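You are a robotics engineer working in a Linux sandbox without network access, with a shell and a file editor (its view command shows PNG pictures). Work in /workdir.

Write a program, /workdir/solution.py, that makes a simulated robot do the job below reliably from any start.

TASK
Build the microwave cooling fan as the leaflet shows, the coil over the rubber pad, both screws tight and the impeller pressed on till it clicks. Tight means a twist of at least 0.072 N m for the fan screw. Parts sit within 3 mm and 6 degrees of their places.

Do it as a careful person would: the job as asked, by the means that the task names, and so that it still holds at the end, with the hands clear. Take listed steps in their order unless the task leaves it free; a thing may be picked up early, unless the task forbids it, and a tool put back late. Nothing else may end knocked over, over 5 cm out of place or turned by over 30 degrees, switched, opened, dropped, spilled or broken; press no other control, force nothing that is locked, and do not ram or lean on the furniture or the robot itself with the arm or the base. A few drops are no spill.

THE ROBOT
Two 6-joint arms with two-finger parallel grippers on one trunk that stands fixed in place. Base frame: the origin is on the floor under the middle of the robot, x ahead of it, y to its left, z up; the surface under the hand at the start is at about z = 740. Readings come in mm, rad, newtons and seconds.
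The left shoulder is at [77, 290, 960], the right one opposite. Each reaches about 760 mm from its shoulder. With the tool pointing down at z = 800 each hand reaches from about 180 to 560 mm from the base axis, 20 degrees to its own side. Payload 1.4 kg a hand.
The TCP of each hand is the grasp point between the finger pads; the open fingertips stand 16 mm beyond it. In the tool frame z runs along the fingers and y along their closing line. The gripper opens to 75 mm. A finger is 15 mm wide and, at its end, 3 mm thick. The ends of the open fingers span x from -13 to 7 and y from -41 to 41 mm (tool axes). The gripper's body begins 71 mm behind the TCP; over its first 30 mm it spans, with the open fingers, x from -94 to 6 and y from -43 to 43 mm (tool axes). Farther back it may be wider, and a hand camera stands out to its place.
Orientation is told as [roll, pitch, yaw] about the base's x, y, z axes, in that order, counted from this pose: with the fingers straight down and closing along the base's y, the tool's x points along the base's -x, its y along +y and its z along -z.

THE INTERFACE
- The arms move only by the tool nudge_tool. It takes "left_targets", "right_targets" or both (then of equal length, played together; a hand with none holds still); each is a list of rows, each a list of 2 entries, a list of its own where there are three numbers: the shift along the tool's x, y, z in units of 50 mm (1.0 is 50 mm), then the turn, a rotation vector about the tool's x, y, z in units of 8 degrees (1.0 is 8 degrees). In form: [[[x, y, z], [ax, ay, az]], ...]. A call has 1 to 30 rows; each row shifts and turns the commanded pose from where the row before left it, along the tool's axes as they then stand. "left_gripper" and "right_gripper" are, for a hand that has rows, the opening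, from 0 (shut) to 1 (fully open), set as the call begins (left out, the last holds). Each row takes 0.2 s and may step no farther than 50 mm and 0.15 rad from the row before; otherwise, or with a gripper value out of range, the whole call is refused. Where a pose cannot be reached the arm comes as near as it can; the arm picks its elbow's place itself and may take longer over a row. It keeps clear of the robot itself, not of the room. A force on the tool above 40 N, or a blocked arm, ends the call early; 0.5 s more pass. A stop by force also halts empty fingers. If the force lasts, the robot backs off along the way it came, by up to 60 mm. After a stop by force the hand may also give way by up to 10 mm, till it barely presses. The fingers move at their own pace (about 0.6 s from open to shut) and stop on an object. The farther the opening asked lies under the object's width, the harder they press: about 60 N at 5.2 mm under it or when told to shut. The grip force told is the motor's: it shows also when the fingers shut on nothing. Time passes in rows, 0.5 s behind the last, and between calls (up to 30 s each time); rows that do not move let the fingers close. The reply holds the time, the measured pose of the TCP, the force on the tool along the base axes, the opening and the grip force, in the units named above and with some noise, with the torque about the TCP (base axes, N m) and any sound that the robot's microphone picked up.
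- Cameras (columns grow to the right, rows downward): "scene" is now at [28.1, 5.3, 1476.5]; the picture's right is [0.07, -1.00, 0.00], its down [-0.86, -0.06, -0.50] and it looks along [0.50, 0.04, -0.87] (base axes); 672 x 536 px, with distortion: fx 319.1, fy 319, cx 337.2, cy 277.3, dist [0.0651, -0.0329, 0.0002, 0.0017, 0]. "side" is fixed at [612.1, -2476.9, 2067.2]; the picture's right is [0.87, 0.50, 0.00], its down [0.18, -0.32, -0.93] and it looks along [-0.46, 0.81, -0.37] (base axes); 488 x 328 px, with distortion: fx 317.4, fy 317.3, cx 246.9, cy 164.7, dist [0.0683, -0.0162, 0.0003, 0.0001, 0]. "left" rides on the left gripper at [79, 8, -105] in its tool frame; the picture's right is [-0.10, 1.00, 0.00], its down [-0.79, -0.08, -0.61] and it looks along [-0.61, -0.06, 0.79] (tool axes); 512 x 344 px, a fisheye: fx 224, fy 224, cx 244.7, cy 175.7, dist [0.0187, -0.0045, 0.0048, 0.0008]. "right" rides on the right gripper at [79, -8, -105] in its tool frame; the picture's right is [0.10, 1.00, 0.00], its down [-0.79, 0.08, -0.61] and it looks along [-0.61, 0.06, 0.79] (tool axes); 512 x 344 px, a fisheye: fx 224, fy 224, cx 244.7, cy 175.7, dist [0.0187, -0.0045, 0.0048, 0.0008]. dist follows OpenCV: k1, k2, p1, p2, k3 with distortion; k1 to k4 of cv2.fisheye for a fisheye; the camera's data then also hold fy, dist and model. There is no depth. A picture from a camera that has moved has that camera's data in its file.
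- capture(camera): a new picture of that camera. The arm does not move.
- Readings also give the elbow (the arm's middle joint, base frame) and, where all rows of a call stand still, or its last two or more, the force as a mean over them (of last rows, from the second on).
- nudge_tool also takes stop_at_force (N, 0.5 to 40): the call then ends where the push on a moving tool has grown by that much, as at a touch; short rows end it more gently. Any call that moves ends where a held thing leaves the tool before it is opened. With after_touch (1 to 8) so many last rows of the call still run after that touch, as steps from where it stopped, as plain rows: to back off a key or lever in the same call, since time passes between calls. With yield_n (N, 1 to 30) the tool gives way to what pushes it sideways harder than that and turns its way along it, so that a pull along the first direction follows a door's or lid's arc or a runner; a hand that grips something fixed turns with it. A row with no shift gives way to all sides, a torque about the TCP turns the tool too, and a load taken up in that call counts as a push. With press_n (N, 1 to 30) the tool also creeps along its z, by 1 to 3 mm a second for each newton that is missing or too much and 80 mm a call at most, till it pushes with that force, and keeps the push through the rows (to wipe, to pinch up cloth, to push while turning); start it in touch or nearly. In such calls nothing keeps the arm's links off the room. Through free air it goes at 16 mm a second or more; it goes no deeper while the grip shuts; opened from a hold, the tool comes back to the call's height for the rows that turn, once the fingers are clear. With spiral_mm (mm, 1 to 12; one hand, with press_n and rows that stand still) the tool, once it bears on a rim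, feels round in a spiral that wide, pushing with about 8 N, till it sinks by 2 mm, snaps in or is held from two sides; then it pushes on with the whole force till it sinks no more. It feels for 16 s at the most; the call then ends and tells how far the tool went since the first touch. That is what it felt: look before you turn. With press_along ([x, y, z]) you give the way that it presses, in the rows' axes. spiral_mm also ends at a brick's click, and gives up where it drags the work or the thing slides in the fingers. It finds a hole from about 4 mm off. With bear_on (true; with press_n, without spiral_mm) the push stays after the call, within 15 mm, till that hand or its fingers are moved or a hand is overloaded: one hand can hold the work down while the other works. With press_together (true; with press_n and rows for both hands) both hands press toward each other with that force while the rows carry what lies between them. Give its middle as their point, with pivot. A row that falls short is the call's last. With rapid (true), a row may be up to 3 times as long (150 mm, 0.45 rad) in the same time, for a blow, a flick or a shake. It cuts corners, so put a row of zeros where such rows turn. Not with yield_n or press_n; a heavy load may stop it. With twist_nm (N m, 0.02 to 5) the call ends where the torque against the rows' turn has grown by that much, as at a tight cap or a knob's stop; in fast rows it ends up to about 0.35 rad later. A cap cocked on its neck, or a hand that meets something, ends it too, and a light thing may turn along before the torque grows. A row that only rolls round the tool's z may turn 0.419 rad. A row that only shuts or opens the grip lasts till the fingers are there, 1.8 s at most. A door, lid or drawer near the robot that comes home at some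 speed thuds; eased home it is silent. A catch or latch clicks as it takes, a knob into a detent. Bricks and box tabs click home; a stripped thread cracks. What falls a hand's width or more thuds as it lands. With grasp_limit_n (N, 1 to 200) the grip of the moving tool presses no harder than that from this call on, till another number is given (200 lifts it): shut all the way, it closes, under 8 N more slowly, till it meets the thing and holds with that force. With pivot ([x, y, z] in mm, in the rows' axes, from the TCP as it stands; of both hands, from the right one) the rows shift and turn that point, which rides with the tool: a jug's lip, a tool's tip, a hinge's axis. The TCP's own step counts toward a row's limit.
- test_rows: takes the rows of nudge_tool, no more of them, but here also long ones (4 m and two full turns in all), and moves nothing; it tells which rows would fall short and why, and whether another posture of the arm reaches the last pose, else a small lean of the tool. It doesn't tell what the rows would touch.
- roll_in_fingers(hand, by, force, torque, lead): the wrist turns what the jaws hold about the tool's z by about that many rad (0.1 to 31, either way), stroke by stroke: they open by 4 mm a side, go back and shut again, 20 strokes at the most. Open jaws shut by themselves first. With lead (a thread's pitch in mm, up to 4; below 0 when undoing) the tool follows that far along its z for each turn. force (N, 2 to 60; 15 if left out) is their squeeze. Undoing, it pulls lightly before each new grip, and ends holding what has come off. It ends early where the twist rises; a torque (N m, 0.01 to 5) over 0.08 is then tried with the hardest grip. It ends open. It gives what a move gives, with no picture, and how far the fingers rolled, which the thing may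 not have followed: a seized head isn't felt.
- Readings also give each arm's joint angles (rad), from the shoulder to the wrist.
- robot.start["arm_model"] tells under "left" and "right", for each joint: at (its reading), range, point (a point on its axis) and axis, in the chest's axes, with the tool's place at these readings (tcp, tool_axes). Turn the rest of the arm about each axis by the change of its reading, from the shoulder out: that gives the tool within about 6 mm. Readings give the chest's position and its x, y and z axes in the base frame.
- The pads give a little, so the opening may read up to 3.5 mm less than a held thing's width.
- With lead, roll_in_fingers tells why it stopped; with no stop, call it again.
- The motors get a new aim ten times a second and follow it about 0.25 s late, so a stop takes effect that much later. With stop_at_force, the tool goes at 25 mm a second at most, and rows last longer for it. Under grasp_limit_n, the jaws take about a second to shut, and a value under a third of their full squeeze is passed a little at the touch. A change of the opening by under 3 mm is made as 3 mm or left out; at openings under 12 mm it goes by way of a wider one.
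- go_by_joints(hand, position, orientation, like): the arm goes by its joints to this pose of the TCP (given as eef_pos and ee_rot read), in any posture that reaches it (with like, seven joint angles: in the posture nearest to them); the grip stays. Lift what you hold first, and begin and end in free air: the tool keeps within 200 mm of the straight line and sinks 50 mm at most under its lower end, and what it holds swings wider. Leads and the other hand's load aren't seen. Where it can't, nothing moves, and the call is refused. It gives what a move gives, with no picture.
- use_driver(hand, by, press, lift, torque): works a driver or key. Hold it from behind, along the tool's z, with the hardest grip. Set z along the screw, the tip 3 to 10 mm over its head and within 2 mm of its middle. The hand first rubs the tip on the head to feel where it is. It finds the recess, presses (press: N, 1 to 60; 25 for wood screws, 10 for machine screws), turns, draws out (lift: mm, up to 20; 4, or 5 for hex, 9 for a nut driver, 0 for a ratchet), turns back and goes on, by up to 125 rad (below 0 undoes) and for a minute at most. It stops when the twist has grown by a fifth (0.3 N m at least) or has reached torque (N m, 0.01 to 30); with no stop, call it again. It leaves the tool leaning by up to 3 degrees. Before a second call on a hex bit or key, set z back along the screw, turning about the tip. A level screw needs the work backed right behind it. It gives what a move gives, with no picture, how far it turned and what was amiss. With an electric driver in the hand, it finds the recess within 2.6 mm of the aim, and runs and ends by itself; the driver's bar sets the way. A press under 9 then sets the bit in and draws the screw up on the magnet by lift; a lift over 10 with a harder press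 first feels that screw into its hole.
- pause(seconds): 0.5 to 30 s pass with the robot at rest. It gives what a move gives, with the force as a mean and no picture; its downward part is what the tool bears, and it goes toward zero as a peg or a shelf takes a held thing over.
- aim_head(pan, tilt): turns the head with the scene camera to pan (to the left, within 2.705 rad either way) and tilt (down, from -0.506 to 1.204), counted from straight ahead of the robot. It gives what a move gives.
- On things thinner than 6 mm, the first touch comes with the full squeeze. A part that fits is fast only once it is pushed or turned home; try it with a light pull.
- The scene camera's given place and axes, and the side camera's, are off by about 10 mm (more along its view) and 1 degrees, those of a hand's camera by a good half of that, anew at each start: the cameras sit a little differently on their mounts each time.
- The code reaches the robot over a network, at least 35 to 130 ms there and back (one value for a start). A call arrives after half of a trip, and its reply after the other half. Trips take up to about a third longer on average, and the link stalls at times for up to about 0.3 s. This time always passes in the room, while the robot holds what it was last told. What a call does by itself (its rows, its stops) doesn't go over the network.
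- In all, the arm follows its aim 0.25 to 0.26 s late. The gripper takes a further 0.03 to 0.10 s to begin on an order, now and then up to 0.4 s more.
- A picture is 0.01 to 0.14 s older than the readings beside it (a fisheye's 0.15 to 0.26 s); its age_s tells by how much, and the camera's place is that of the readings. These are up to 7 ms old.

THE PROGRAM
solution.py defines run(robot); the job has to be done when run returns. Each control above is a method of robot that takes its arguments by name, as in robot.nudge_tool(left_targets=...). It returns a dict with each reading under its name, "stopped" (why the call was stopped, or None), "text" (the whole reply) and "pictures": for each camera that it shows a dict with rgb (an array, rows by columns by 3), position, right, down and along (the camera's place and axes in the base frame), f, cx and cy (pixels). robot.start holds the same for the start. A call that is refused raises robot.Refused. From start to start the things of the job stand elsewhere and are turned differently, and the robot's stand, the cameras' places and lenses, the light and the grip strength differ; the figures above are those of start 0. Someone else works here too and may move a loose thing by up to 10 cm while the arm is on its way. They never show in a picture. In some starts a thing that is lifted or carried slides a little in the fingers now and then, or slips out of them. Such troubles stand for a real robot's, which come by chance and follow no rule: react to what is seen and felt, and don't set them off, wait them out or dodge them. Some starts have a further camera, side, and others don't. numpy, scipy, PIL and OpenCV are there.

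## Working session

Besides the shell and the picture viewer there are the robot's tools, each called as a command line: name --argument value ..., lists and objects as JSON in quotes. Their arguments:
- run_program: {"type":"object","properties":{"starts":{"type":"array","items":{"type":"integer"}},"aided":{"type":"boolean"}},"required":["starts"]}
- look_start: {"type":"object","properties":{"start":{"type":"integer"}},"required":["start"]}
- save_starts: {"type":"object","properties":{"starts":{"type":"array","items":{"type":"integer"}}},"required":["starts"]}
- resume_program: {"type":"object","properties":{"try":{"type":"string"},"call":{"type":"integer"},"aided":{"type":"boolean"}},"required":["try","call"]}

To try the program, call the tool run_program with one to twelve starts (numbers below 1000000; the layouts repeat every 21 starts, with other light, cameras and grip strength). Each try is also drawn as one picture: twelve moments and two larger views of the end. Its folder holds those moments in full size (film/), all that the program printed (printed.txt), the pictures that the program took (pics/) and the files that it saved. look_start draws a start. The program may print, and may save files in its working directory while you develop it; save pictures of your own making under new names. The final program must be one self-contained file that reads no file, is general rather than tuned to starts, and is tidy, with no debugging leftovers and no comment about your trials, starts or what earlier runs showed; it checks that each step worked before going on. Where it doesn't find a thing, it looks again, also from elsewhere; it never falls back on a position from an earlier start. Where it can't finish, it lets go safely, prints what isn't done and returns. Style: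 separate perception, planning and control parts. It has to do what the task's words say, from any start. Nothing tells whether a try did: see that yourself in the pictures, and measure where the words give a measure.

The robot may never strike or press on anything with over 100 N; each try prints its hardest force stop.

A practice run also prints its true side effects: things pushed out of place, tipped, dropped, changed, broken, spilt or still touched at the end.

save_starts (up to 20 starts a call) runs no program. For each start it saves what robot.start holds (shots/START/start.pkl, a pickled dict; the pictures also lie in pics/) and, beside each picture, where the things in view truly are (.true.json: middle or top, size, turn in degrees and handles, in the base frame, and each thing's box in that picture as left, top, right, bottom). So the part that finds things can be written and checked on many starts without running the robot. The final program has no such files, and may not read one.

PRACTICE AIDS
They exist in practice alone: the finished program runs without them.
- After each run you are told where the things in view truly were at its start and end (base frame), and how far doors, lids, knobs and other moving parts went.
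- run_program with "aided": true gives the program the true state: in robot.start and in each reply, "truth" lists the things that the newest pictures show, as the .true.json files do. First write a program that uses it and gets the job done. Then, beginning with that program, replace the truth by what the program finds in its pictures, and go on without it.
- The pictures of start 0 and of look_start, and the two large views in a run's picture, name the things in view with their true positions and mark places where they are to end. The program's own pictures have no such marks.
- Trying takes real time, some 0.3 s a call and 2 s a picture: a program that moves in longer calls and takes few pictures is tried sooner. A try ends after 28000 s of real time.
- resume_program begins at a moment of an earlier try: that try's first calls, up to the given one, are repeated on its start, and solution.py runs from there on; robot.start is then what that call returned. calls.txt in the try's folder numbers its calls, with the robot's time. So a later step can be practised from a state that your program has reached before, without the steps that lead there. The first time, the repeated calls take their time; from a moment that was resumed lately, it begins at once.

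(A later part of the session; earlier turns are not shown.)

```bash
cd /workdir && cat src/22_hand.py src/35_map.py dev/rec.py dev/r2.py dev/ed.py dev/fake.py
```

```text
class Hand:
    """The gripper in the tool's frame."""

    TIP = 16.0
    FRONT = 6.5
    BACK = -4.2
    SKIN = 1.0
    PAD = np.array([0.0, 0.0, 12.0])
    FULL_OPENING = 75.0
    # Up the finger: z, its thickness, the x of its back edge and how far its inner face recedes.
    PROFILE = np.array([[TIP, 2.65, BACK, 0.0], [4.0, 4.75, -15.5, 0.0], [-12.0, 7.55, -30.0, 0.9],
                        [-29.0, 14.6, -45.2, 1.9], [-50.0, 23.2, -64.0, 3.0], [-58.0, 24.5, -72.0, 3.0]])
    CASING = [((-94, 7), (-45, 45), (-101, -70)), ((-78, -10), (-34, 34), (-235, -101)), ((-76, 7), (-45, 45), (-70, -57)),
              ((55, 102), (-31, 31), (-142, -90)), ((-10, 75), (-22, 22), (-150, -122))]
    CORNERS = np.array([corner for extent in CASING for corner in itertools.product(*extent)], float)

    @classmethod
    def finger(cls, opening, side, levels):
        """Corners of one finger, four at each of the chosen levels of the profile."""
        return np.array([[(x, side * (opening / 2 + y), z) for x, y in
                          ((cls.FRONT, gap), (cls.FRONT, thick), (back, thick), (back, gap))]
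                         for z, thick, back, gap in cls.PROFILE[levels]])

    @classmethod
    @lru_cache(maxsize=64)
    def shape(cls, opening):
        shape = Shape()
        for side in (-1, 1):
            corners = cls.finger(opening, side, slice(None))
            shape.block(corners[:3].reshape(-1, 3)).block(corners[2:].reshape(-1, 3))
            shape.line(corners[0, 0], *corners[:5, 1])
            if opening > 30:
                shape.line(corners[0, 0], *corners[:4, 3])
        wide = max(45, opening / 2 + 25)
        shape.block(list(itertools.product((-94, 7), (-wide, wide), (-72, -57))))
        shape.block(list(itertools.product((-12, 7), (-opening / 2 - 1, opening / 2 + 1), (-57, -45))))
        for extent in cls.CASING[:2]:
            shape.block(list(itertools.product(*extent)))
        return shape

    @classmethod
    @lru_cache(maxsize=64)
    def finger_points(cls, opening):
        """Points all over the fingers, densest at their ends."""
        points = []
        for side in (-1, 1):
            corners = cls.finger(opening, side, slice(None))
            for z in np.r_[16:-12:-4, -12:-60:-7.5]:
                ring = np.apply_along_axis(lambda c: np.interp(-z, -cls.PROFILE[:, 0], c), 0, corners)
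                spacing = 4 + (cls.TIP - z) / 14
                points += [ring, *(between(a, b, spacing) for a, b in zip(ring, np.roll(ring, 1, 0)))]
        return np.vstack(points)

    @classmethod
    @lru_cache(maxsize=1)
    def casing_points(cls):
        points = []
        for extent in cls.CASING:
            grid = np.meshgrid(*(np.linspace(a, b, 2 + int((b - a) / 16)) for a, b in extent), indexing="ij")
            grid = np.stack(grid, -1).reshape(-1, 3)
            points.append(grid[(grid[..., None] == extent).any((1, 2))])
        return np.vstack(points)

    @classmethod
    def lowest(cls, tools, opening):
        """The height of the lowest corner of the fingertips."""
        corners = np.vstack([cls.finger(opening, side, [0])[0] for side in (-1, 1)]) + (0, 0, cls.SKIN)
        return apply(tools, corners)[..., 2].min(-1)

# ======================================================================
# Perception: the bench from above
# ======================================================================

class Chart:
    """A grid of cells over the bench; rows run along x and columns along y."""

    CELL = 2.0

    def __init__(self, low, high):
        self.corner = np.array(low, float)
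        self.size = tuple(4 * np.ceil((np.array(high) - low) / self.CELL / 4).astype(int))

    def cells(self, points):
        index = np.clip(((points[..., :2] - self.corner) / self.CELL).astype(int), 0, np.array(self.size) - 1)
        return index[..., 0], index[..., 1]

    def centres(self, stride=1):
        axes = [(np.arange(n // stride) + 0.5) * stride * self.CELL for n in self.size]
        return np.stack(np.meshgrid(*axes, indexing="ij"), -1) + self.corner

    def lay(self, picture, layers, height):
        """A picture's layers laid onto a level plane above the table, and how sharply it sees each cell."""
        coarse = self.centres(4)
        points = np.dstack([coarse, np.full(coarse.shape[:2], TABLE_Z + height)])
        camera = picture.camera
        pixels = cv2.resize(picture.project(apply(inverse(camera), points)).astype(np.float32), self.size[::-1])
        sharpness = (camera[2, 3] - TABLE_Z - height) * 300 ** 2 / norm(points - camera[:3, 3]) ** 3
        return (cv2.remap(layers, pixels, None, cv2.INTER_LINEAR),
                cv2.resize(np.clip(sharpness, 0, 2).astype(np.float32), self.size[::-1]))

    def fuse(self, pictures, masks, colour, height):
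        """How well each cell has a colour, the sharper pictures counting more; and how well it is seen."""
        total, weight = np.zeros(self.size, np.float32), np.zeros(self.size, np.float32)
        for picture, mask in zip(pictures, masks):
            laid, sharpness = self.lay(picture, cv2.merge([picture.share(colour) * mask, 255 * mask]), height)
            sharpness *= sharpness / 255
            total += laid[..., 0] * sharpness
            weight += laid[..., 1] * sharpness
        return total / (weight + 1e-4), weight

    @classmethod
    def around(cls, point, reach):
        return cls(point[:2] - reach, point[:2] + reach)

    @classmethod
    def disc(cls, radius):
        offsets = np.arange(-(radius // cls.CELL), radius // cls.CELL + 1) * cls.CELL
        return (np.hypot(offsets, offsets[:, None]) <= radius).astype(np.uint8)

    @classmethod
    def footprint(cls, points, reach):
        """The cells under these points, in a square of cells whose middle is the origin."""
        half = int(reach / cls.CELL) + 1
        out = np.zeros((2 * half + 1, 2 * half + 1), np.float32)
        out[tuple(np.rint(points[:, :2] / cls.CELL).astype(int).T + half)] = 1
        return out


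BENCH = Chart((120, -600), (840, 600))


def search(part, rest, pictures, masks, chart, count, yaws=None):
    """The likeliest poses of a part, with their scores: its colours should show within a rim of bare table."""
    layers = [chart.fuse(pictures, masks, patch.colour, patch.height) for patch in part.patches]
    bare, seen = chart.fuse(pictures, masks, BARE, part.patches[0].height)
    free = np.where(seen > 1e-3, bare, 0.6).astype(np.float32)
    if yaws is None:
        period = part.period if lean(rest) < 1 else 2 * np.pi
        yaws = np.arange(0, period, np.clip(6 / part.shape.ball[1], 0.12, 0.4)) if period else [0.0]
    skin, reach = part.shape.skin, norm(apply(rest, part.shape.skin)[:, :2]).max() + 10
    scores = np.ones((len(yaws), *chart.size), np.float32)
    for score, yaw in zip(scores, yaws):
        points = apply(turn(2, yaw) @ rest, skin)
        for patch, (layer, _) in zip(part.patches, layers):
            inside = chart.footprint(points[(skin[:, 1] > patch.ys[0]) & (skin[:, 1] < patch.ys[1])], reach)
            score *= mean_under(layer, inside) ** (1 / len(layers))
        whole = chart.footprint(points, reach)
        score *= mean_under(free, cv2.dilate(whole, chart.disc(9)) - cv2.dilate(whole, chart.disc(3))) ** min(2, 35 / reach)
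    best, centres, found = scores.max(0), chart.centres(), []
    for _ in range(count):
        cell = np.unravel_index(best.argmax(), best.shape)
        found.append((best[cell], planar(*centres[cell], yaws[scores[:, cell[0], cell[1]].argmax()]) @ rest))
        best[norm(centres - centres[cell]) < max(13, 0.7 * part.shape.ball[1])] = -1
    return found


def mean_under(layer, cells):
    return np.maximum(cv2.filter2D(layer, -1, cells / cells.sum(), borderType=cv2.BORDER_CONSTANT), 0)


def map_clutter(pictures, things):
    """The heights of whatever else stands on the bench, and the cells that are bare table."""
    masks = [picture.beside(things) for picture in pictures]
    bare, seen = BENCH.fuse(pictures, masks, BARE, 1)
    bare = opened(bare > 0.5, 4)
    outline = max(cv2.findContours(opened(bare, 16), cv2.RETR_EXTERNAL, cv2.CHAIN_APPROX_SIMPLE)[0], key=cv2.contourArea)
    top = cv2.erode(cv2.fillConvexPoly(np.zeros_like(bare), cv2.convexHull(outline), 1), BENCH.disc(6))
    heights, standing = np.zeros(BENCH.size, np.float32), (top > bare) & (seen > 1e-4)
    for level, ceiling in ((3, 11), (11, 20), (20, 32)):
        open_air, seen = BENCH.fuse(pictures, masks, BARE, level)
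        heights[standing & (open_air < 0.3) & (seen > 1e-4)] = TABLE_Z + ceiling
    heights = cv2.morphologyEx(heights, cv2.MORPH_OPEN, np.ones((2, 2), np.uint8))
    wooden = cv2.dilate(opened(BENCH.fuse(pictures, masks, WOOD, 10)[0] > 0.4, 4), BENCH.disc(6)) > 0
    heights[wooden] = np.minimum(heights[wooden], TABLE_Z + 19)
    heights[find_leaflet(pictures, bare, top, things)] = TABLE_Z + 300
    return heights, bare * top > 0


def find_leaflet(pictures, bare, top, things):
    """The cells that the leaflet stands on or hides: the wide pale stretch nearest to the first thing."""
    covered = 1 - bare
    for thing in things:
        covered[norm(BENCH.centres() - thing.middle[:2]) < thing.radius] = 0
    pale = cv2.blur(BENCH.fuse(pictures, [picture.clear for picture in pictures], GREY, 1)[0], (25, 25)) > 0.4
    core = (depth_inside(covered) > 58) & (top > 0) & pale
    if core.any():
        labels = cv2.connectedComponents(core.astype(np.uint8))[1]
        core = labels == labels[core][norm(BENCH.centres()[core] - things[0].middle[:2]).argmin()]
    return (depth_inside(~core) < 100) & (opened(covered, 10) > 0)


def opened(cells, radius):
    return cv2.morphologyEx(cells.astype(np.uint8), cv2.MORPH_OPEN, Chart.disc(radius))


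def depth_inside(cells):
    """How far (mm) each cell lies inside a region."""
    return Chart.CELL * cv2.distanceTransform(cells.astype(np.uint8), cv2.DIST_L2, 5)

import pickle as _pickle, zlib as _zlib, os as _os, time as _time
np.set_printoptions(precision=2,suppress=True,linewidth=170)
class Recorder:
    def __init__(s,robot): s._r=robot; s.start=robot.start; s.Refused=robot.Refused; s.log=[]; s.first=0; s.truth=robot.start.get('truth'); s.all=[]; s.note()
    def note(s):
        for t in s.truth or []:
            s.all=[o for o in s.all if o['name']!=t['name'] or norm(np.array(o['centre'])-t['centre'])>6]+[t]
    def __getattr__(s,name):
        def call(**k):
            r=getattr(s._r,name)(**k); s.log.append((name,k,{a:b for a,b in r.items() if a not in('pictures',)}))
            extra=[l for l in r['text'].split('\n') if l and 'joints allow' not in l and not l.startswith(('left_','right_','chest','head','t:','truth','The truth'))]
            if extra and name!='capture': say('    >>',now(),name,' | '.join(extra)[:330])
            if r.get('truth'): s.truth=r['truth']; s.note()
            return r
        return call
    def save(s): _pickle.dump((s.start,s.log),open('log.pkl','wb'))
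def true_things(truth,name):
    truth=truth['things'] if isinstance(truth,dict) else truth
    return [planar(*t['centre'][:2],np.radians(t['yaw'])) for t in truth if t['name']==name]
_out=[]
def say(*a):
    if not _out: _out.append(open('say.txt','w'))
    print(*a,file=_out[0],flush=True)
PARTS={p.name:p for p in list(globals().values()) if isinstance(p,Part)}
class _P(_pickle.Pickler):
    def persistent_id(s,o):
        if isinstance(o,Recorder): return 'robot'
        if isinstance(o,type) and globals().get(o.__name__) is o and o.__module__==Recorder.__module__: return o.__name__
        if 'PARTS' in globals() and isinstance(o,Part): return 'part:'+o.name
        if isinstance(o,np.ndarray) and o.dtype==np.uint8 and o.ndim==3 and o.size>3e5:
            h='%08x%08x'%(_zlib.crc32(o.tobytes()),_zlib.adler32(o.tobytes())); p=f'/workdir/store/{h}.npy'
            if not _os.path.exists(p): np.save(p,o)
            return 'rgb:'+h
    def reducer_override(s,o):
        if type(o).__module__==Recorder.__module__ and not isinstance(o,type) and hasattr(o,'__dict__') and not callable(o):
            return _copyreg._reconstructor,(type(o),object,None),{k:v for k,v in vars(o).items() if k not in('tones','clear','skin','ball','reply','heard')}|({'heard':''} if hasattr(o,'heard') else {})
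        return NotImplemented
import copyreg as _copyreg
def checkpoint(robot,name,state):
    _P(open(f'ck_{name}.pkl','wb')).dump(state); say('CHECKPOINT',name,'call',robot.first+len(robot.log),'t',max([r.get('t',0) for _,_,r in robot.log[-9:]]+[0]),'cpu %.0f'%_time.process_time())
def restore(robot,path):
    class U(_pickle.Unpickler):
        def persistent_load(s,i): return robot if i=='robot' else np.load(f'/workdir/store/{i[4:]}.npy') if i.startswith('rgb:') else PARTS[i[5:]] if i.startswith('part:') else globals()[i]
    return U(open(path,'rb')).load()

import os as _os
def claim():
    for i in range(99):
        try: _os.mkdir(f'/workdir/claims/{i}'); return i
        except FileExistsError: pass

DBG=[]; SEEN=[]; ROBOT=[]
def now(): return '[%d]'%(ROBOT[0].first+len(ROBOT[0].log)) if ROBOT else ''
def seen(tag,sight,fit,before,*more):
    if not ROBOT: return
    d=fit.frame[:3,3]-before[:3,3]; r=rotation_vector(fit.frame[:3,:3]@before[:3,:3].T)
    say('  ~',now(),tag,'q%.2f n%d'%(fit.quality,fit.count),'d',d.round(1),(r*1e3).round().astype(int),*more)
    im=draw([(sight,fit.frame)],size=300,pad=14); cv2.putText(im,now()+tag,(2,12),0,.42,(0,0,255),1); _os.makedirs('seen',exist_ok=True); SEEN.append(tag); n='seen/%04d_%03d'%(ROBOT[0].first+len(ROBOT[0].log),len(SEEN)); cv2.imwrite(n+'.jpg',im); _P(open(n+'.pkl','wb')).dump((tag,sight,fit,before))
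def draw(items,scale=4,pad=12,size=None,gamma=.7,flip=True):
    """items: (sight, frame)"""
    pts=[s.edges(M)[1:] for s,M in items]; rgb=items[0][0].picture.rgb
    A=np.vstack([p for p,_ in pts]+[np.empty((0,2))])
    if not len(A): A=np.array([[0,0],[512,344]])
    lo=np.maximum(A.min(0)-pad,0).astype(int); hi=np.minimum(A.max(0)+pad,[512,344]).astype(int)
    if size: scale=size/(hi-lo).max()
    im=cv2.resize((255*(rgb[lo[1]:hi[1],lo[0]:hi[0],::-1]/255.)**gamma).astype(np.uint8),None,fx=scale,fy=scale,interpolation=cv2.INTER_CUBIC)
    for (px,n),col in zip(pts,[(0,255,0),(255,0,255),(255,255,0),(0,0,255)]*9):
        for p,m in zip((px-lo+.5)*scale-.5,n):
            t=np.array([m[1],-m[0]])*1.5; cv2.line(im,tuple(np.rint((p-t)*8).astype(int)),tuple(np.rint((p+t)*8).astype(int)),col,1,cv2.LINE_AA,3)
    return np.ascontiguousarray(im[::-1,::-1]) if flip else im

NAMES={'rubber grommet':GROMMET,'brass spacer':SPACER,'thrust collar':COLLAR,'flat bearing bridge':FLAT_BRIDGE,'blue bearing bridge':BLUE_BRIDGE,'fan rotor':ROTOR,'fan stator':STATOR,'fan impeller':IMPELLER,'fan screw':SCREW,'fan base':BASE}
def report(robot,reach=75):
    """true poses, in the base's frame, of what is near the base"""
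    B=[t for t in robot.truth or [] if t['name']=='fan base']
    if not B: return say('   truth: no base in view')
    F=inverse(planar(*B[0]['centre'][:2],np.radians(B[0]['yaw']))); out=[]
    for t in robot.truth:
        p=apply(F,t['centre'])
        if norm(p[:2])<reach and t is not B[0]: out.append('%s(%.0f %.0f %.0f y%d t%d)'%(t['name'].split()[-1],*p,(t['yaw']-B[0]['yaw']+180)%360-180,t['tilt']))
    say('   truth: base',B[0]['centre'],B[0]['yaw'],B[0]['tilt'],*out)
def screws(robot,z=790): return ' '.join('(z%d y%d t%d)'%(t['centre'][2]-740,t['yaw'],t['tilt']) for t in robot.truth or [] if t['name']=='fan screw' and t['centre'][2]>z)
SQUEEZES=[14,20,20]
def run(robot):
    robot=Recorder(robot); ROBOT.append(robot); k=claim(); crew=Crew(robot)
    try:
        crew.wake()
        if k==0: trunk(robot,crew)
        crew.glance(); crew.tour(); checkpoint(robot,'0',crew)
        say('missing',[p.name for p in Bench.SEARCH_ORDER if crew.bench.missing(p)])
        for i,slot in enumerate(LEAFLET):
            fill(crew,slot); report(robot); checkpoint(robot,str(i+1),crew)
            if slot.part is SCREW:
                SQUEEZES[:]=[14,20,20,26,32,40,50,60] if i==11 and k%2 else [14,20,20]
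                Screwing(crew,crew.bench.built[-1]).run(); report(robot); checkpoint(robot,str(i+1)+'t',crew)
    except Failed as e: say('FAILED',e); report(robot)
    finally: checkpoint(robot,'end',crew); robot.save()
def trunk(robot,crew):
    arm=crew.arms[1]; out=[]
    for y in (-200,-100,0,80):
        for yaw in (-.9,0,.9,1.8):
            for z,pitch in ((757,0),(757,.4),(900,0)):
                goals=[tool_pose((x,y,z),yaw,pitch) for x in range(330,120,-10)]
                rows=[]; at=arm.aim
                for g in goals:
                    t=to_twist(inverse(at)@g); rows.append([(t[:3]/50).tolist(),(t[3:]/np.radians(8)).tolist()]); at=g
                try: out.append((y,yaw,z,pitch,robot._r.test_rows(right_targets=rows)['text']))
                except Exception as e: out.append((y,yaw,z,pitch,str(e)))
                robot.first+=1
    _pickle.dump(out,open('trunk.pkl','wb'))
import re
def sub(path, old, new, count=1):
    s=open(path).read()
    assert s.count(old)>=1, (path, old[:60])
    assert count!=1 or s.count(old)==1, ('many', path, old[:60])
    open(path,'w').write(s.replace(old,new))
"""smoke test: kinematic robot without physics; perception runs on stale pictures and its results are overridden"""
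exec(open('/workdir/dev/load.py').read())
import copy
START=pickle.load(open('/workdir/shots/1/start.pkl','rb'))
class Fake:
    class Refused(Exception): pass
    def __init__(s): s.start=START; s.state={k:v for k,v in START.items() if k!='pictures'}; s.aim={}; s.q={}; s.arms={}; s.t=0; s.width=0; s.n=0; s.truth=[]
    def put(s,h,aim):
        a=s.arms[h]; k=a.kinematics; c=k.solve(aim); m=k.margin(c)
        if m<-.0: print('  fake: margin',m,c)
        q=s.q.get(h,a.motors); f=a.slack.friction(q); mid=c-a.slack.lead(q); q=np.clip(q,mid-f,mid+f); low=Hand.lowest(a.calibration.tool(q-Arm.WIND_UP*np.clip(c-q+.02*SHOULDER,-.08,.08)),20)-TABLE_Z; q=q-SHOULDER*min(low,0)/k.jacobian(q)[2,1]; s.q[h]=q; s.aim[h]=aim; T=k.forward(q)
        J=np.zeros(7); J[k.REAL_JOINTS]=k.sign*(q-k.mirror_at)
        s.state.update({h+'_eef_pos':T[:3,3].tolist(),h+'_ee_rot':Rotation.from_matrix((T@TOOL_DOWN)[:3,:3]).as_euler('xyz').tolist(),h+'_joint angles':J.tolist()})
    def reply(s): s.n+=1; return dict(s.state,t=s.t,stopped=None,text='')
    def nudge_tool(s,**k):
        for h in SIDES:
            rows=k.get(h+'_targets',[]); assert len(rows)<=30
            for d,r in rows:
                assert norm(np.array(d))<=1+2*k.get('rapid',0) and norm(np.array(r))*np.radians(8)<=.15+.3*k.get('rapid',0)
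                s.put(h,s.aim.get(h,s.arms[h].aim)@from_twist(np.r_[np.array(d)*50,np.array(r)*np.radians(8)])); s.t+=.2
            if h+'_gripper' in k: s.state[h+'_gripper_width']=max(75*k[h+'_gripper'],s.width)
        s.t+=.6; return s.reply()
    def go_by_joints(s,hand,position,orientation): s.put(hand,pose(Rotation.from_euler('xyz',orientation).as_matrix(),position)@TOOL_DOWN); return s.reply()
    def capture(s,camera): s.n+=1; s.t+=.2; return dict(pictures=START['pictures'],text='',stopped=None)
def stub(cls,name,result):
    real=getattr(cls,name)
    def f(self,*a,**k): r=result(self,*a,**k); real(self,*a,**k); return r() if callable(r) else r
    setattr(cls,name,f)
def keep(o,attr):
    v=getattr(o,attr).copy()
    def back(): setattr(o,attr,v); return v
    return back
def fake_crew(layout):
    Fitting.PRESS=5.5
    robot=Fake(); crew=Crew(robot); arms,b,T=ck(f'016_start{layout}','bench'); A,P,_=ck(f'016_start{layout}','survey')
    for a in crew.arms: robot.arms[a.side]=a; a.calibration.values=arms[a.side].calibration.values; a.calibration.table_tint=arms[a.side].calibration.table_tint; robot.aim[a.side]=a.aim
    for p in P: p.arm=robot.arms[p.arm.side]; p._values=None
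    crew.bench=b; crew.pictures=P
    def rs(s,thing,p,reach): return thing.frame
    global pick; real=pick
    def pick(crew,g): robot.width=g.grip.width-1.5; return real(crew,g)
    stub(Bench,'resight',rs); stub(Bench,'sight_base',lambda s,*a:keep(s.base,'frame')); stub(Load,'settle_screw',lambda s,p:keep(s,'in_hand')); stub(Load,'resight',lambda s,p:keep(s,'in_hand')); stub(Bench,'sight_built',lambda s,p,b,t,*a:(lambda k:lambda:(k(),(Fit(t.frame,0,1,99),1))[1])(keep(t,'frame')))
    stub(Bench,'sight_screw',lambda s,p,b,t:keep(t,'frame'))
    for a in crew.arms: a.resynchronise(); a.follow(joint_line(a.joints,crew.posture(a,*crew.WAITING)))
    return robot,crew
if __name__=='__main__':
    _os.makedirs('/tmp/fake',exist_ok=True); _os.chdir('/tmp/fake'); say=print if len(sys.argv)>3 else lambda *a:None
    robot,crew=fake_crew(int(sys.argv[1])); robot.truth=[dict(name='fan screw',centre=(0,0,812),yaw=0,tilt=0)]
    for slot in LEAFLET[:int(sys.argv[2])]:
        try:
            fill(crew,slot)
            if slot.part is SCREW: robot.width=7; Screwing(crew,crew.bench.built[-1]).run()
        except Failed as e: print('FAILED',e); break
        print(slot.part.name,'t %.0f calls %d cpu %.0f'%(robot.t,robot.n,time.process_time()))
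```

```bash
cd /workdir; cat dev/r4.py | head -80; cat dev/g1.py; cat dev/load.py; ls runs | tail -40
```

```text
def run(robot):
    robot=Recorder(robot); ROBOT.append(robot); robot.first=269
    crew=restore(robot,'/workdir/runs/021_start1/ck_end.pkl')
    try:
        s=Screwing(crew,crew.bench.built[-1]); arm=s.arm
        for a in crew.arms: a.reply=robot.start
        arm.release(18); arm.rise(42)
        s.come_round(); s.touch_bridge(); s.look()
        for size,press in ((0.1,6),(0.1,6),(0.2,6),(0.2,0),(0.4,6),(0.4,6)):
            path=s.path(); 
            s.arm.sweep(path[path[:, 5] < arm.joints[5] - 0.04][::-1][:6], SCREW_OPENING)
            if press: arm.dip(SCREW_PAD, apply(arm.tool, SCREW_PAD)[2] + s.foot[2] - Hand.lowest(arm.tool, arm.opening), 8.0)
            say('low %.1f'%(Hand.lowest(arm.tool,arm.opening)-s.foot[2]))
            arm.grip(0,grasp_limit_n=200)
            r0=arm.joints[5]; rolls=r0+np.arange(0,5.1)*size
            fine=wrist_path(arm,arm.joints,apply(arm.tool,SCREW_PAD),rolls); way=np.sign(fine[-1]-fine[0])
            say('SIZE',size,press,arm.opening,arm.squeeze,'low %.1f'%(Hand.lowest(arm.tool,arm.opening)-s.foot[2]))
            for q in fine[1:(6 if size<.15 else 4 if size<.3 else 3)]:
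                c=q+arm.slack.lead(q,way+SHOULDER*bool(press))+arm._lowering(press/2)
                try: arm.command([c],rapid=True)
                except Failed as e: say('  stop',arm.opening,screws(robot)); break
                w=fine[-1]-fine[0]
                say(now(),'cmd %.3f got %.3f'%(q[5]-r0,arm.joints[5]-r0),'tw %.3f'%((Slack.STIFFNESS*(q-arm.joints)*w)[3:].sum()/w[5]),'M',arm.reply[arm.side+'_moment'][2],'pad',(apply(arm.tool,SCREW_PAD)-s.foot).round(1),'%.1f %.0fN'%(arm.opening,arm.squeeze),screws(robot))
            arm.ease(); arm.release(SCREW_OPENING)
            s.touch_bridge()
        arm.release(18); arm.rise(42); s.look()
    except Failed as e: say('FAILED',e); report(robot)
    finally: checkpoint(robot,'end',crew); robot.save()
exec(open('/workdir/dev/load.py').read())
def tilt(T): return np.arccos(-T[2,2])*np.sign(T[2,0]+1e-9)
def get(k):
    if '_' in k: c=ck(k,'0'); arms,b,P=c.arms,c.bench,c.pictures
    else:
        arms,b,T=ck(f'016_start{k}','bench'); A,P,_=ck(f'016_start{k}','survey')
        for p in P: p.arm=arms[p.arm.side]; p._values=None
        arms=list(arms.values())
    for a in arms: a.mishaps=[]
    b.loose=[t for t in b.loose if t.part is not SCREW]; b.find(SCREW,P); b.clutter,b.bare=map_clutter(P,b.things)
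    return arms,b,P
if __name__=='__main__':
  for k in sys.argv[1:]:
    arms,b,P=get(k); t0=time.process_time(); print('LAYOUT',k,b.base.frame[:2,3],'%.2f'%heading(b.base.frame))
    for slot in LEAFLET:
        for _ in range(3):
            tr=plan_fetch(arms,b,slot)
            if not tr: print('  %-12s NONE'%slot.part.name,[t.middle for t in b.loose if t.part is slot.part]); break
            g=tr.grasp; tool=tr.goal@inverse(g.in_hand); q=g.arm.calibration.joints(tool)[0]
            if tr.relay or tr.cost>2.2: print('  %-12s %s %s cost %.1f (pick %.1f open %d askew %.2f bend %.2f) tilt pick %.2f place %.2f J6 %.1f grip %d'%(slot.part.name,g.arm.side[0],'RELAY' if tr.relay else '',tr.cost,g.cost,g.opening,g.askew,g.arm.kinematics.bend(g.arm.calibration.joints(g.tool)[0]),tilt(g.tool),tilt(tool),q[5],g.grip.width),g.thing.middle[:2].round(),tr.goal[:2,3].round())
            b.remove(g.thing)
            if not tr.relay: break
            b.loose.append(Thing(slot.part,tr.goal))
        b.built.append(Thing(slot.part,slot.frame))
    print('  cpu %.1f'%(time.process_time()-t0))
import runpy,sys
exec(open('/workdir/solution.py').read())
if 'Recorder' not in globals(): exec(open('/workdir/dev/rec.py').read())
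exec(open('/workdir/dev/tools.py').read())
def rundir(run): return f'/workdir/runs/{run}' if _os.path.isdir(f'/workdir/runs/{run}') else glob.glob(f'/workdir/runs/{run}*')[0]
def runlog(run): return pickle.load(open(rundir(run)+'/log.pkl','rb'))
def ck(run,name): return restore(None,rundir(run)+f'/ck_{name}.pkl')
015_start127
015_start22
015_start43
015_start64
015_start85
016_start0
016_start1
016_start10
016_start2
016_start3
016_start4
016_start5
016_start6
016_start7
016_start8
016_start9
017_start1
017_start5
018_start1
018_start5
019_start1
019_start13
019_start3
019_start5
019_start8
019_start9
020_start1
020_start3
020_start5
020_start7
020_start8
020_start9
021_start1
021_start10
021_start3
021_start4
021_start5
021_start7
022_start1
023_start1
```

```bash
cd /workdir && cat src/10_kin.py && grep -n "^def \|^class \|    def " src/20_shapes.py src/30_picture.py src/40_calib.py
```

```text
# ======================================================================
# Kinematics
# ======================================================================

class Kinematics:
    """One arm. The left arm's angles are mirrored so that both arms share the formulas."""

    SHOULDER = 20.0
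    UPPER = 264.0
    FORE = np.array([245.0, 60.0])
    WRIST = 74.0
    HAND = np.array([44.0, 0.0, 166.3])
    REAL_JOINTS = [0, 1, 3, 4, 5, 6]

    def __init__(self, side, start):
        self.sign = np.array([-1, 1, 1, 1, -1, -1] if side == "left" else [1] * 6)
        self.root = np.array([60.0, 300.0 if side == "left" else -300.0, 960.0])
        limits = np.array(start["arm_model"][side]["range"])[self.REAL_JOINTS]
        self.mirror_at = np.array([0, 0, 0, 0, np.pi if side == "left" else 0, 0])
        self.limits = np.sort(self.own_angles(limits.T).T, axis=1)

    def own_angles(self, angles):
        return self.mirror_at + self.sign * angles

    def frames(self, q):
        """The frame after each joint, and the tool's."""
        q = np.moveaxis(np.asarray(q, float), -1, 0)
        right_angle = np.pi / 2
        out = [shift(*self.root) @ turn(2, q[0])]
        out.append(out[-1] @ shift(self.SHOULDER, 0, 0) @ turn(1, q[1]))
        out.append(out[-1] @ shift(0, 0, self.UPPER) @ turn(1, q[2] - right_angle))
        out.append(out[-1] @ shift(self.FORE[0], 0, self.FORE[1]) @ turn(1, q[3] - right_angle))
        out.append(out[-1] @ shift(0, 0, -self.WRIST) @ turn(0, right_angle - q[4]))
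        out.append(out[-1] @ turn(2, -q[5]))
        out.append(out[-1] @ TOOL_DOWN @ shift(*self.HAND))
        return out

    def forward(self, q):
        return self.frames(q)[-1]

    def jacobian(self, q, point=None):
        """How a point of the hand (rows 0 to 2) and the hand's turn (3 to 5) follow each joint."""
        frames = self.frames(q)
        point = frames[-1][..., :3, 3] if point is None else point
        axes = np.stack([sign * frame[..., :3, column] for frame, column, sign
                         in zip(frames, (2, 1, 1, 1, 0, 2), (1, 1, 1, 1, -1, -1))], -2)
        arms = np.stack([point - frame[..., :3, 3] for frame in frames[:6]], -2)
        return np.swapaxes(np.concatenate([np.cross(axes, arms), axes], -1), -1, -2)

    def solve(self, tools):
        """The joint angles for tool poses; the elbow is straight where they are out of reach."""
        axes = tools[..., :3, :3]
        wrist = tools[..., :3, 3] - axes @ self.HAND - self.root
        swing = np.arctan2(wrist[..., 1], wrist[..., 0])
        local = turn(2, -swing)[..., :3, :3] @ axes @ TOOL_DOWN[:3, :3]
        pitch = np.arctan2(local[..., 0, 2], local[..., 2, 2])
        sideways = np.arcsin(np.clip(-local[..., 1, 2], -1, 1))
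        roll = np.arctan2(local[..., 1, 0], local[..., 1, 1])
        out = np.hypot(wrist[..., 0], wrist[..., 1]) - self.SHOULDER + self.WRIST * np.sin(pitch)
        up = wrist[..., 2] + self.WRIST * np.cos(pitch)
        fore = norm(self.FORE)
        cosine = (out ** 2 + up ** 2 - self.UPPER ** 2 - fore ** 2) / (2 * self.UPPER * fore)
        bend = np.arccos(np.clip(cosine, -1, 1))
        shoulder = np.arctan2(out, up) - np.arctan2(fore * np.sin(bend), self.UPPER + fore * np.cos(bend))
        elbow = bend + np.arctan2(self.FORE[1], self.FORE[0])
        return np.stack([swing, shoulder, elbow, pitch - shoulder - elbow + np.pi, np.pi / 2 - sideways, -roll], -1)

    def bend(self, q):
        """How far the elbow is from being straight."""
        return q[..., 2] - np.arctan2(self.FORE[1], self.FORE[0])

    def margin(self, q):
        """How far (rad) the joints stay inside their limits, the elbow from being straight and the hand from the trunk."""
        x, y, z = np.moveaxis(apply(self.forward(q), Hand.CORNERS), -1, 0)
        trunk = (x - np.where(np.abs(y) > 420, 50, np.where(z < 955, 152, 112))).min(-1) / 400
        return np.minimum.reduce([np.minimum(q - self.limits[:, 0], self.limits[:, 1] - q).min(-1), self.bend(q) / 3, trunk])

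    def refine(self, q, tool):
        """Joint angles that agree best with both the angle readings and the finer pose reading."""
        here = self.forward(q)
        error = np.r_[tool[:3, 3] - here[:3, 3], rotation_vector(tool[:3, :3] @ here[:3, :3].T)]
        jacobian = self.jacobian(q)
        noise = np.diag([0.1] * 3 + [0.0007] * 3) ** 2 / 0.001 ** 2
        return q + jacobian.T @ np.linalg.solve(jacobian @ jacobian.T + noise, error)

    def gravity_torques(self, q):
        """Rough torque (N m) of the arm's weight on each joint."""
        frames = self.frames(q)
        at = [frame[..., :3, 3] for frame in frames]
        hand = (frames[6] @ np.array([-35.0, 0.0, -80.0, 1.0]))[..., :3]
        masses = ((1.47, (at[1] + at[2]) / 2, 2), (0.98, (at[2] + at[3]) / 2, 3),
                  (0.47, at[4], 4), (1.1, 0.35 * at[4] + 0.65 * hand, 6))
        torques = 0.0
        for mass, point, joints in masses:
            torques = torques - 9.81e-3 * mass * self.jacobian(q, point)[..., 2, :] * (np.arange(6) < joints)
        return torques


src/20_shapes.py:6:class Shape:
src/20_shapes.py:9:    def __init__(self, spacing=2.0):
src/20_shapes.py:17:    def _add_edge(self, points, tangents):
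src/20_shapes.py:21:    def line(self, *corners):
src/20_shapes.py:27:    def circle(self, x, y, z, radius, arc=(0, 2 * np.pi)):
src/20_shapes.py:33:    def rectangle(self, xs, ys, z, rounding=0.0):
src/20_shapes.py:41:    def block(self, corners):
src/20_shapes.py:47:    def box(self, xs, ys, zs, rounding=0.0):
src/20_shapes.py:55:    def cylinder(self, x, y, zs, radius, hole=0.0):
src/20_shapes.py:61:    def edges(self, eye):
src/20_shapes.py:73:    def hides(self, eye, points, grown=-0.15):
src/20_shapes.py:92:    def distance(self, points):
src/20_shapes.py:103:    def ball(self):
src/20_shapes.py:109:    def skin(self):
src/20_shapes.py:116:    def facets(self):
src/20_shapes.py:128:def between(start, end, spacing):
src/30_picture.py:6:class Picture:
src/30_picture.py:13:    def __init__(self, data, arm):
src/30_picture.py:23:    def tool(self):
src/30_picture.py:29:    def camera(self):
src/30_picture.py:34:    def smooth(self):
src/30_picture.py:38:    def coarse_rays(self):
src/30_picture.py:44:    def clear(self):
src/30_picture.py:52:    def logarithms(self):
src/30_picture.py:57:    def on_bench(self):
src/30_picture.py:65:    def tones(self):
src/30_picture.py:77:    def share(self, colour):
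src/30_picture.py:87:    def paleness(self):
src/30_picture.py:93:    def beside(self, things):
src/30_picture.py:105:    def gradient(self, blur):
src/30_picture.py:109:    def project(self, points):
src/30_picture.py:116:    def rays(self, pixels):
src/30_picture.py:124:    def inside(self, pixels):
src/30_picture.py:128:    def find_edges(self, pixels, normals, reach):
src/30_picture.py:143:class Sight:
src/30_picture.py:151:    def edges(self, frame):
src/30_picture.py:164:    def linearised(self, frame, reach):
src/30_picture.py:177:class Fit:
src/30_picture.py:184:def fit_pose(sights, frame, doubt, reaches=(4, 3, 2, 2, 1.5, 1.5), expected=None):
src/30_picture.py:200:def scan(sight, frame, steps, blur=1.2):
src/30_picture.py:214:def locate(sights, frame, steps, doubt, turns=(np.eye(4),), reaches=(3, 2, 2, 1.5, 1.5)):
src/30_picture.py:223:def gleam(sight, frame, steps):
src/30_picture.py:236:def locate_steel(sights, frames, steps, penalties=0.0):
src/30_picture.py:243:def locate_screw(sights, screw, reach, angles=HEADINGS):
src/40_calib.py:6:class Calibration:
src/40_calib.py:15:    def __init__(self, kinematics, mount):
src/40_calib.py:20:    def _trunk(self, values):
src/40_calib.py:23:    def tool(self, q, values=None, torques=None):
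src/40_calib.py:29:    def joints(self, tools):
src/40_calib.py:36:    def find_mount(self, pictures):
src/40_calib.py:46:    def find_tint(self, pictures):
src/40_calib.py:55:class Sighting:
src/40_calib.py:64:def calibrate(sightings):
src/40_calib.py:70:    def misfit_of(calibration):
src/40_calib.py:81:        def misfit(scaled, places):
src/40_calib.py:87:    def places_of(x):
src/40_calib.py:93:    def residuals(x):
```

```bash
cd /workdir && grep -h ">>" runs/02[0-3]_*/say.txt | sed 's/\[[0-9]*\]//' | cut -c1-260 | sort | uniq -c | sort -rn | head -20; cut -c1-170 runs/023_start1/say.txt | grep -v "wrist\|~\|land" | head -60
```

```text
      2     >>  nudge_tool stopped in row 4 (right hand): the held thing left the tool; the commanded pose is now the measured one
      2     >>  nudge_tool stopped in row 1 (right hand): the held thing left the tool; the commanded pose is now the measured one
      1     >>  nudge_tool stopped in row 9 (right hand): the held thing left the tool; the commanded pose is now the measured one
      1     >>  nudge_tool right hand out of reach, approached as far as the arm can: row 2 (row 2: the arm can't take that pose from this posture; short by 5.0 mm and 0.052 rad)
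      1     >>  nudge_tool left hand out of reach, approached as far as the arm can: row 27 (row 27: the arm would meet the robot's body; short by 4.0 mm and 0.0 rad)
[269] SWING right [-0.75  0.65] [0.   0.   2.8  2.75 0.85]
    touched 0.7568978236720341
low 0.7
SIZE 0.1 6 7.3 57.5 low 0.8
[288] cmd 0.100 got 0.078 tw 0.227 M 0.09 pad [-0.6 -2.   4.7] 7.3 58N (z71 y60 t0)
[289] cmd 0.200 got 0.179 tw 0.211 M 0.11 pad [-0.5 -2.2  4.7] 7.6 58N (z71 y55 t0)
[290] cmd 0.300 got 0.277 tw 0.241 M 0.13 pad [-0.7 -2.1  4.7] 7.6 58N (z71 y49 t0)
[291] cmd 0.400 got 0.370 tw 0.305 M 0.16 pad [-0.6 -2.2  4.6] 7.6 58N (z71 y45 t0)
[292] cmd 0.500 got 0.469 tw 0.321 M 0.19 pad [-0.7 -2.2  4.5] 7.6 58N (z71 y41 t0)
    touched 0.2833711537120962
low 0.8
SIZE 0.1 6 7.6 57.9 low 1.0
[301] cmd 0.100 got 0.070 tw 0.321 M 0.16 pad [1.2 2.7 4.8] 7.3 58N (z71 y41 t0)
[302] cmd 0.200 got 0.180 tw 0.197 M 0.19 pad [2.3 2.6 4.9] 6.5 58N (z71 y39 t0)
[303] cmd 0.300 got 0.273 tw 0.271 M 0.23 pad [2.7 2.3 5. ] 6.5 58N (z71 y34 t0)
[304] cmd 0.400 got 0.360 tw 0.397 M 0.27 pad [3.  2.2 5.1] 6.5 58N (z71 y30 t0)
[305] cmd 0.500 got 0.460 tw 0.389 M 0.24 pad [3.6 2.3 5.2] 6.5 58N (z71 y28 t0)
    touched 0.49449987953198615
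low 0.2
SIZE 0.2 6 3.2 57.6 low 0.5
    >> [314] nudge_tool stopped in row 1 (right hand): the held thing left the tool; the commanded pose is now the measured one
  stop 0.0 (z71 y31 t0)
    touched 0.01718828449349985
low -0.3
SIZE 0.2 0 0.0 44.2 low 0.5
[322] cmd 0.200 got 0.168 tw 0.339 M 0.06 pad [-2.1  6.9  4.7] 0.0 44N (z71 y31 t0)
[323] cmd 0.400 got 0.370 tw 0.307 M 0.07 pad [-1.3  7.2  4.7] 0.0 44N (z71 y31 t0)
[324] cmd 0.600 got 0.568 tw 0.326 M 0.06 pad [0.2 7.9 5.5] 0.0 44N (z71 y31 t0)
    touched 0.05043036929316713
low -0.2
SIZE 0.4 6 0.0 43.5 low 0.2
[333] cmd 0.400 got 0.330 tw 0.711 M 0.05 pad [-9.6  6.1  3.7] 0.0 44N (z71 y31 t0)
[334] cmd 0.800 got 0.733 tw 0.682 M 0.07 pad [-10.5   5.8   3. ] 0.0 44N (z70 y31 t0)
    touched -1.1811808015499992
low -1.2
SIZE 0.4 6 0.0 43.9 low 0.1
[343] cmd 0.400 got 0.368 tw 0.309 M 0.07 pad [-14.4  -0.3   2.2] 0.0 44N (z70 y31 t0)
[344] cmd 0.800 got 0.735 tw 0.658 M 0.05 pad [-15.2  -0.1   1.8] 0.0 44N (z70 y31 t0)
    touched -3.1600888226482766
CHECKPOINT end call 352 t 740.9 cpu 2
```

```bash
cd /workdir && grep -n "SWING\|aim \|touched\|~.* screw\|look: " runs/021_start1/say.txt | cut -c1-175 | tail -62 | head -50; cat dev/r3.py 2>/dev/null | head -30
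```

```text
28:    [90] look: off entry [-0.63  1.16 -5.04] turn [-23.   7. -22.] open 17.3 
32:    [92] look: off entry [-0.39  1.17 -4.94] turn [-3.  2. -9.] open 17.3 
38:  ~ [99] resight screw q-0.24 n0 d [9.2 7.2 0. ] [  0   0 344]
39:  ~ [99] resight screw q0.00 n0 d [13.6 11.8  0. ] [   0    0 -135]
42:  ~ [126] resight screw q-1.12 n0 d [-0.4  1.8  0. ] [ 0  0 45]
43:  ~ [126] resight screw q-1.12 n0 d [-0.4  1.8  0. ] [ 0  0 45]
46:  ~ [155] resight screw q0.58 n0 d [ 0.2 -0.3  0. ] [ 0  0 90]
48:  ~ [157] resight screw q0.60 n0 d [0.  0.2 0. ] [0 0 0]
51:  ~ [160] resight screw q0.69 n0 d [-0.4  1.2  0. ] [ 0  0 45]
55:  ~ [163] settled screw q0.40 n0 d [2.1 1.  0. ] [  60   -1 -146] lean [0.15 0.05 0.  ]
56:  ~ [165] held screw q0.47 n53 d [-0.1 -0.1 -0.3] [ 0  1 -1]  [10.33  2.39 15.02]
58:  ~ [172] resight screw q0.53 n0 d [ 1.8 -1.5  0. ] [0 0 0]
60:  ~ [174] resight screw q0.37 n0 d [-0.2  0.6  0. ] [  0   0 -45]
62:  ~ [176] resight screw q0.82 n0 d [-2.  -1.5  0. ] [0 0 0]
66:  ~ [179] settled screw q0.26 n0 d [ 0.5  1.2 -1. ] [ 33 -38 -49] lean [ 0.05 -0.05  0.  ]
67:  ~ [181] held screw q0.62 n46 d [-0.3 -0.1 -0.3] [ 2 -3 -1]  [ 8.6   0.65 25.05]
70:    [181] look: off entry [-2.26 -1.65 42.75] turn [-19.  -7.  -4.] open 7.8 (z125 y58 t3)
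72:  ~ [183] held screw q0.41 n46 d [ 0.2 -0.   0.2] [0 1 0]  [ 8.76  0.64 25.2 ]
75:    [183] look: off entry [ 2.25 -2.39  5.13] turn [25.  8.  0.] open 7.8 (z87 y58 t3)
79:  ~ [187] held screw q0.25 n47 d [0.4 0.1 0.5] [0 2 0]  [ 9.18  0.69 25.66]
82:    [187] look: off entry [-1.03  0.09 -7.5 ] turn [ 36.  28. -25.] open 7.8 (z75 y57 t0)
83:  ~ [188] held screw q0.23 n47 d [ 0.3 -0.   0.3] [0 0 0]  [ 9.46  0.67 25.97]
86:    [188] look: off entry [-1.06  0.09 -8.06] turn [ 36.  24. -25.] open 7.8 (z75 y57 t0)
88:  ~ [192] built screw q0.35 n56 d [-0.1  0.1 -0. ] [0 0 0] colour 0.47
91:[192] SWING right [-0.75  0.65] [0.   0.   2.8  2.82 0.85]
93:  ~ [195] screw q0.60 n44 d [-0.2  0.  -6.5] [0 0 0] [-22.6   -2.78  65.53]
96:  ~ [197] screw q0.44 n45 d [ 0.1 -0.1  1. ] [0 0 0] [-22.34  -2.55  66.51]
97:    [199] t454 back -1.5 -2.0 8.9 end -0.2 -1.4 8.8 aim 6.8 held 7.6 38N low 4.8 twist 0.156 free 0.128 (z75 y-27 t0)
98:    [201] t460 back 0.9 0.0 8.1 end 2.6 -1.7 7.8 aim 6.8 held 7.8 40N low 3.7 twist 0.213 free 0.121 (z75 y-109 t0)
99:    [203] t465 back 0.9 -0.2 7.6 end 2.1 -1.7 7.3 aim 6.8 held 7.8 38N low 3.3 twist 0.119 free 0.126 (z75 y168 t0)
100:    [205] t471 back -0.3 -1.7 7.2 end 0.4 -1.7 6.8 aim 6.8 held 7.8 40N low 2.8 twist 0.110 free 0.082 (z75 y86 t0)
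101:    [207] t477 back -0.4 -0.9 7.2 end 0.4 -1.6 6.7 aim 6.8 held 8.1 14N low 2.6 twist 0.172 free 0.109 (z74 y9 t0)
102:    touched 0.43667549730162136
104:  ~ [211] screw q0.44 n45 d [-0.   0.1 -2.3] [0 0 0] [-22.59  -2.75  64.25]
105:    [213] t487 back -1.5 -2.4 4.0 end -1.7 -0.8 4.5 aim 6.8 held 8.1 11N low 0.5 twist 0.091 free 0.152 (z74 y-73 t0)
106:    [215] t493 back 0.7 0.2 4.8 end 1.6 -1.2 5.4 aim 6.8 held 8.4 11N low 1.3 twist 0.170 free 0.148 (z74 y-151 t0)
107:    [217] t499 back -0.1 -0.3 5.2 end 1.0 -1.2 5.4 aim 6.8 held 8.4 9N low 1.4 twist 0.169 free 0.132 (z74 y132 t0)
108:    [219] t505 back 0.6 -0.3 5.5 end 1.0 -1.4 5.7 aim 6.8 held 8.4 9N low 1.6 twist 0.160 free 0.114 (z74 y55 t0)
109:    [221] t510 back 0.2 -0.3 5.7 end 1.5 -1.3 6.2 aim 6.8 held 8.4 10N low 2.1 twist 0.109 free 0.121 (z74 y-21 t0)
110:    [223] t516 back 0.2 -0.1 6.0 end 1.7 -1.5 6.4 aim 6.8 held 8.4 9N low 2.3 twist 0.135 free 0.109 (z73 y-98 t0)
111:    touched 0.6111251124724504
113:  ~ [227] screw q0.40 n45 d [ 0.1 -0.1 -0.7] [0 0 0] [-22.4   -2.61  63.56]
114:    [229] t527 back -3.1 -2.0 4.0 end -1.8 -0.6 4.6 aim 6.8 held 8.4 9N low 0.6 twist 0.198 free 0.179 (z73 y-173 t0)
115:    [231] t532 back 0.7 0.2 4.9 end 0.8 -1.1 5.2 aim 6.8 held 8.4 9N low 1.1 twist 0.181 free 0.118 (z73 y108 t0)
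116:    [233] t538 back -1.0 -0.2 5.2 end -0.3 -0.9 5.8 aim 6.8 held 8.4 10N low 1.7 twist 0.156 free 0.143 (z73 y29 t0)
117:    [235] t544 back -0.7 -0.0 5.9 end 0.4 -1.2 6.3 aim 6.8 held 8.4 10N low 2.3 twist 0.171 free 0.114 (z73 y-50 t0)
118:    [237] t550 back -1.1 -1.2 5.8 end -1.0 -0.9 6.5 aim 6.8 held 8.1 8N low 2.4 twist 0.151 free 0.122 (z73 y-121 t0)
119:    [239] t555 back -0.5 -1.4 6.6 end -0.8 -1.0 6.9 aim 6.8 held 7.8 10N low 2.8 twist 0.143 free 0.125 (z72 y160 t0)
120:    touched 0.5021691594052982
122:  ~ [243] screw q0.56 n29 d [ 0.1 -0.1 -1.5] [0 0 0] [-22.41  -2.64  62.75]
SQUEEZES=[14,20,20]
def run(robot):
    robot=Recorder(robot); ROBOT.append(robot); k=claim(); crew=Crew(robot)
    try:
        crew.wake(); crew.glance(); crew.tour(); checkpoint(robot,'0',crew)
        say('missing',[p.name for p in Bench.SEARCH_ORDER if crew.bench.missing(p)], 'claim',k)
        crew.bench.built=[Thing(s.part,s.frame) for s in LEAFLET[:9]]
        LEAFLET[9]=Slot(BLUE_BRIDGE,BASE,0,POST_TOP+1.2,68)
        for i,slot in list(enumerate(LEAFLET))[9:11]:
            fill(crew,slot); report(robot); checkpoint(robot,str(i+1),crew)
            if slot.part is SCREW:
                SQUEEZES[:]=[7.5,7.5,6.8,6.8,6,6,6]+[5.2,5.2,5.2,4.4,4.4,4.4,3.6,3.6,3.6,0,0,0,0]*(k%2)
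                Screwing(crew,crew.bench.built[-1]).run(); report(robot); checkpoint(robot,str(i+1)+'t',crew)
    except Failed as e: say('FAILED',e); report(robot)
    finally: checkpoint(robot,'end',crew); robot.save()
```

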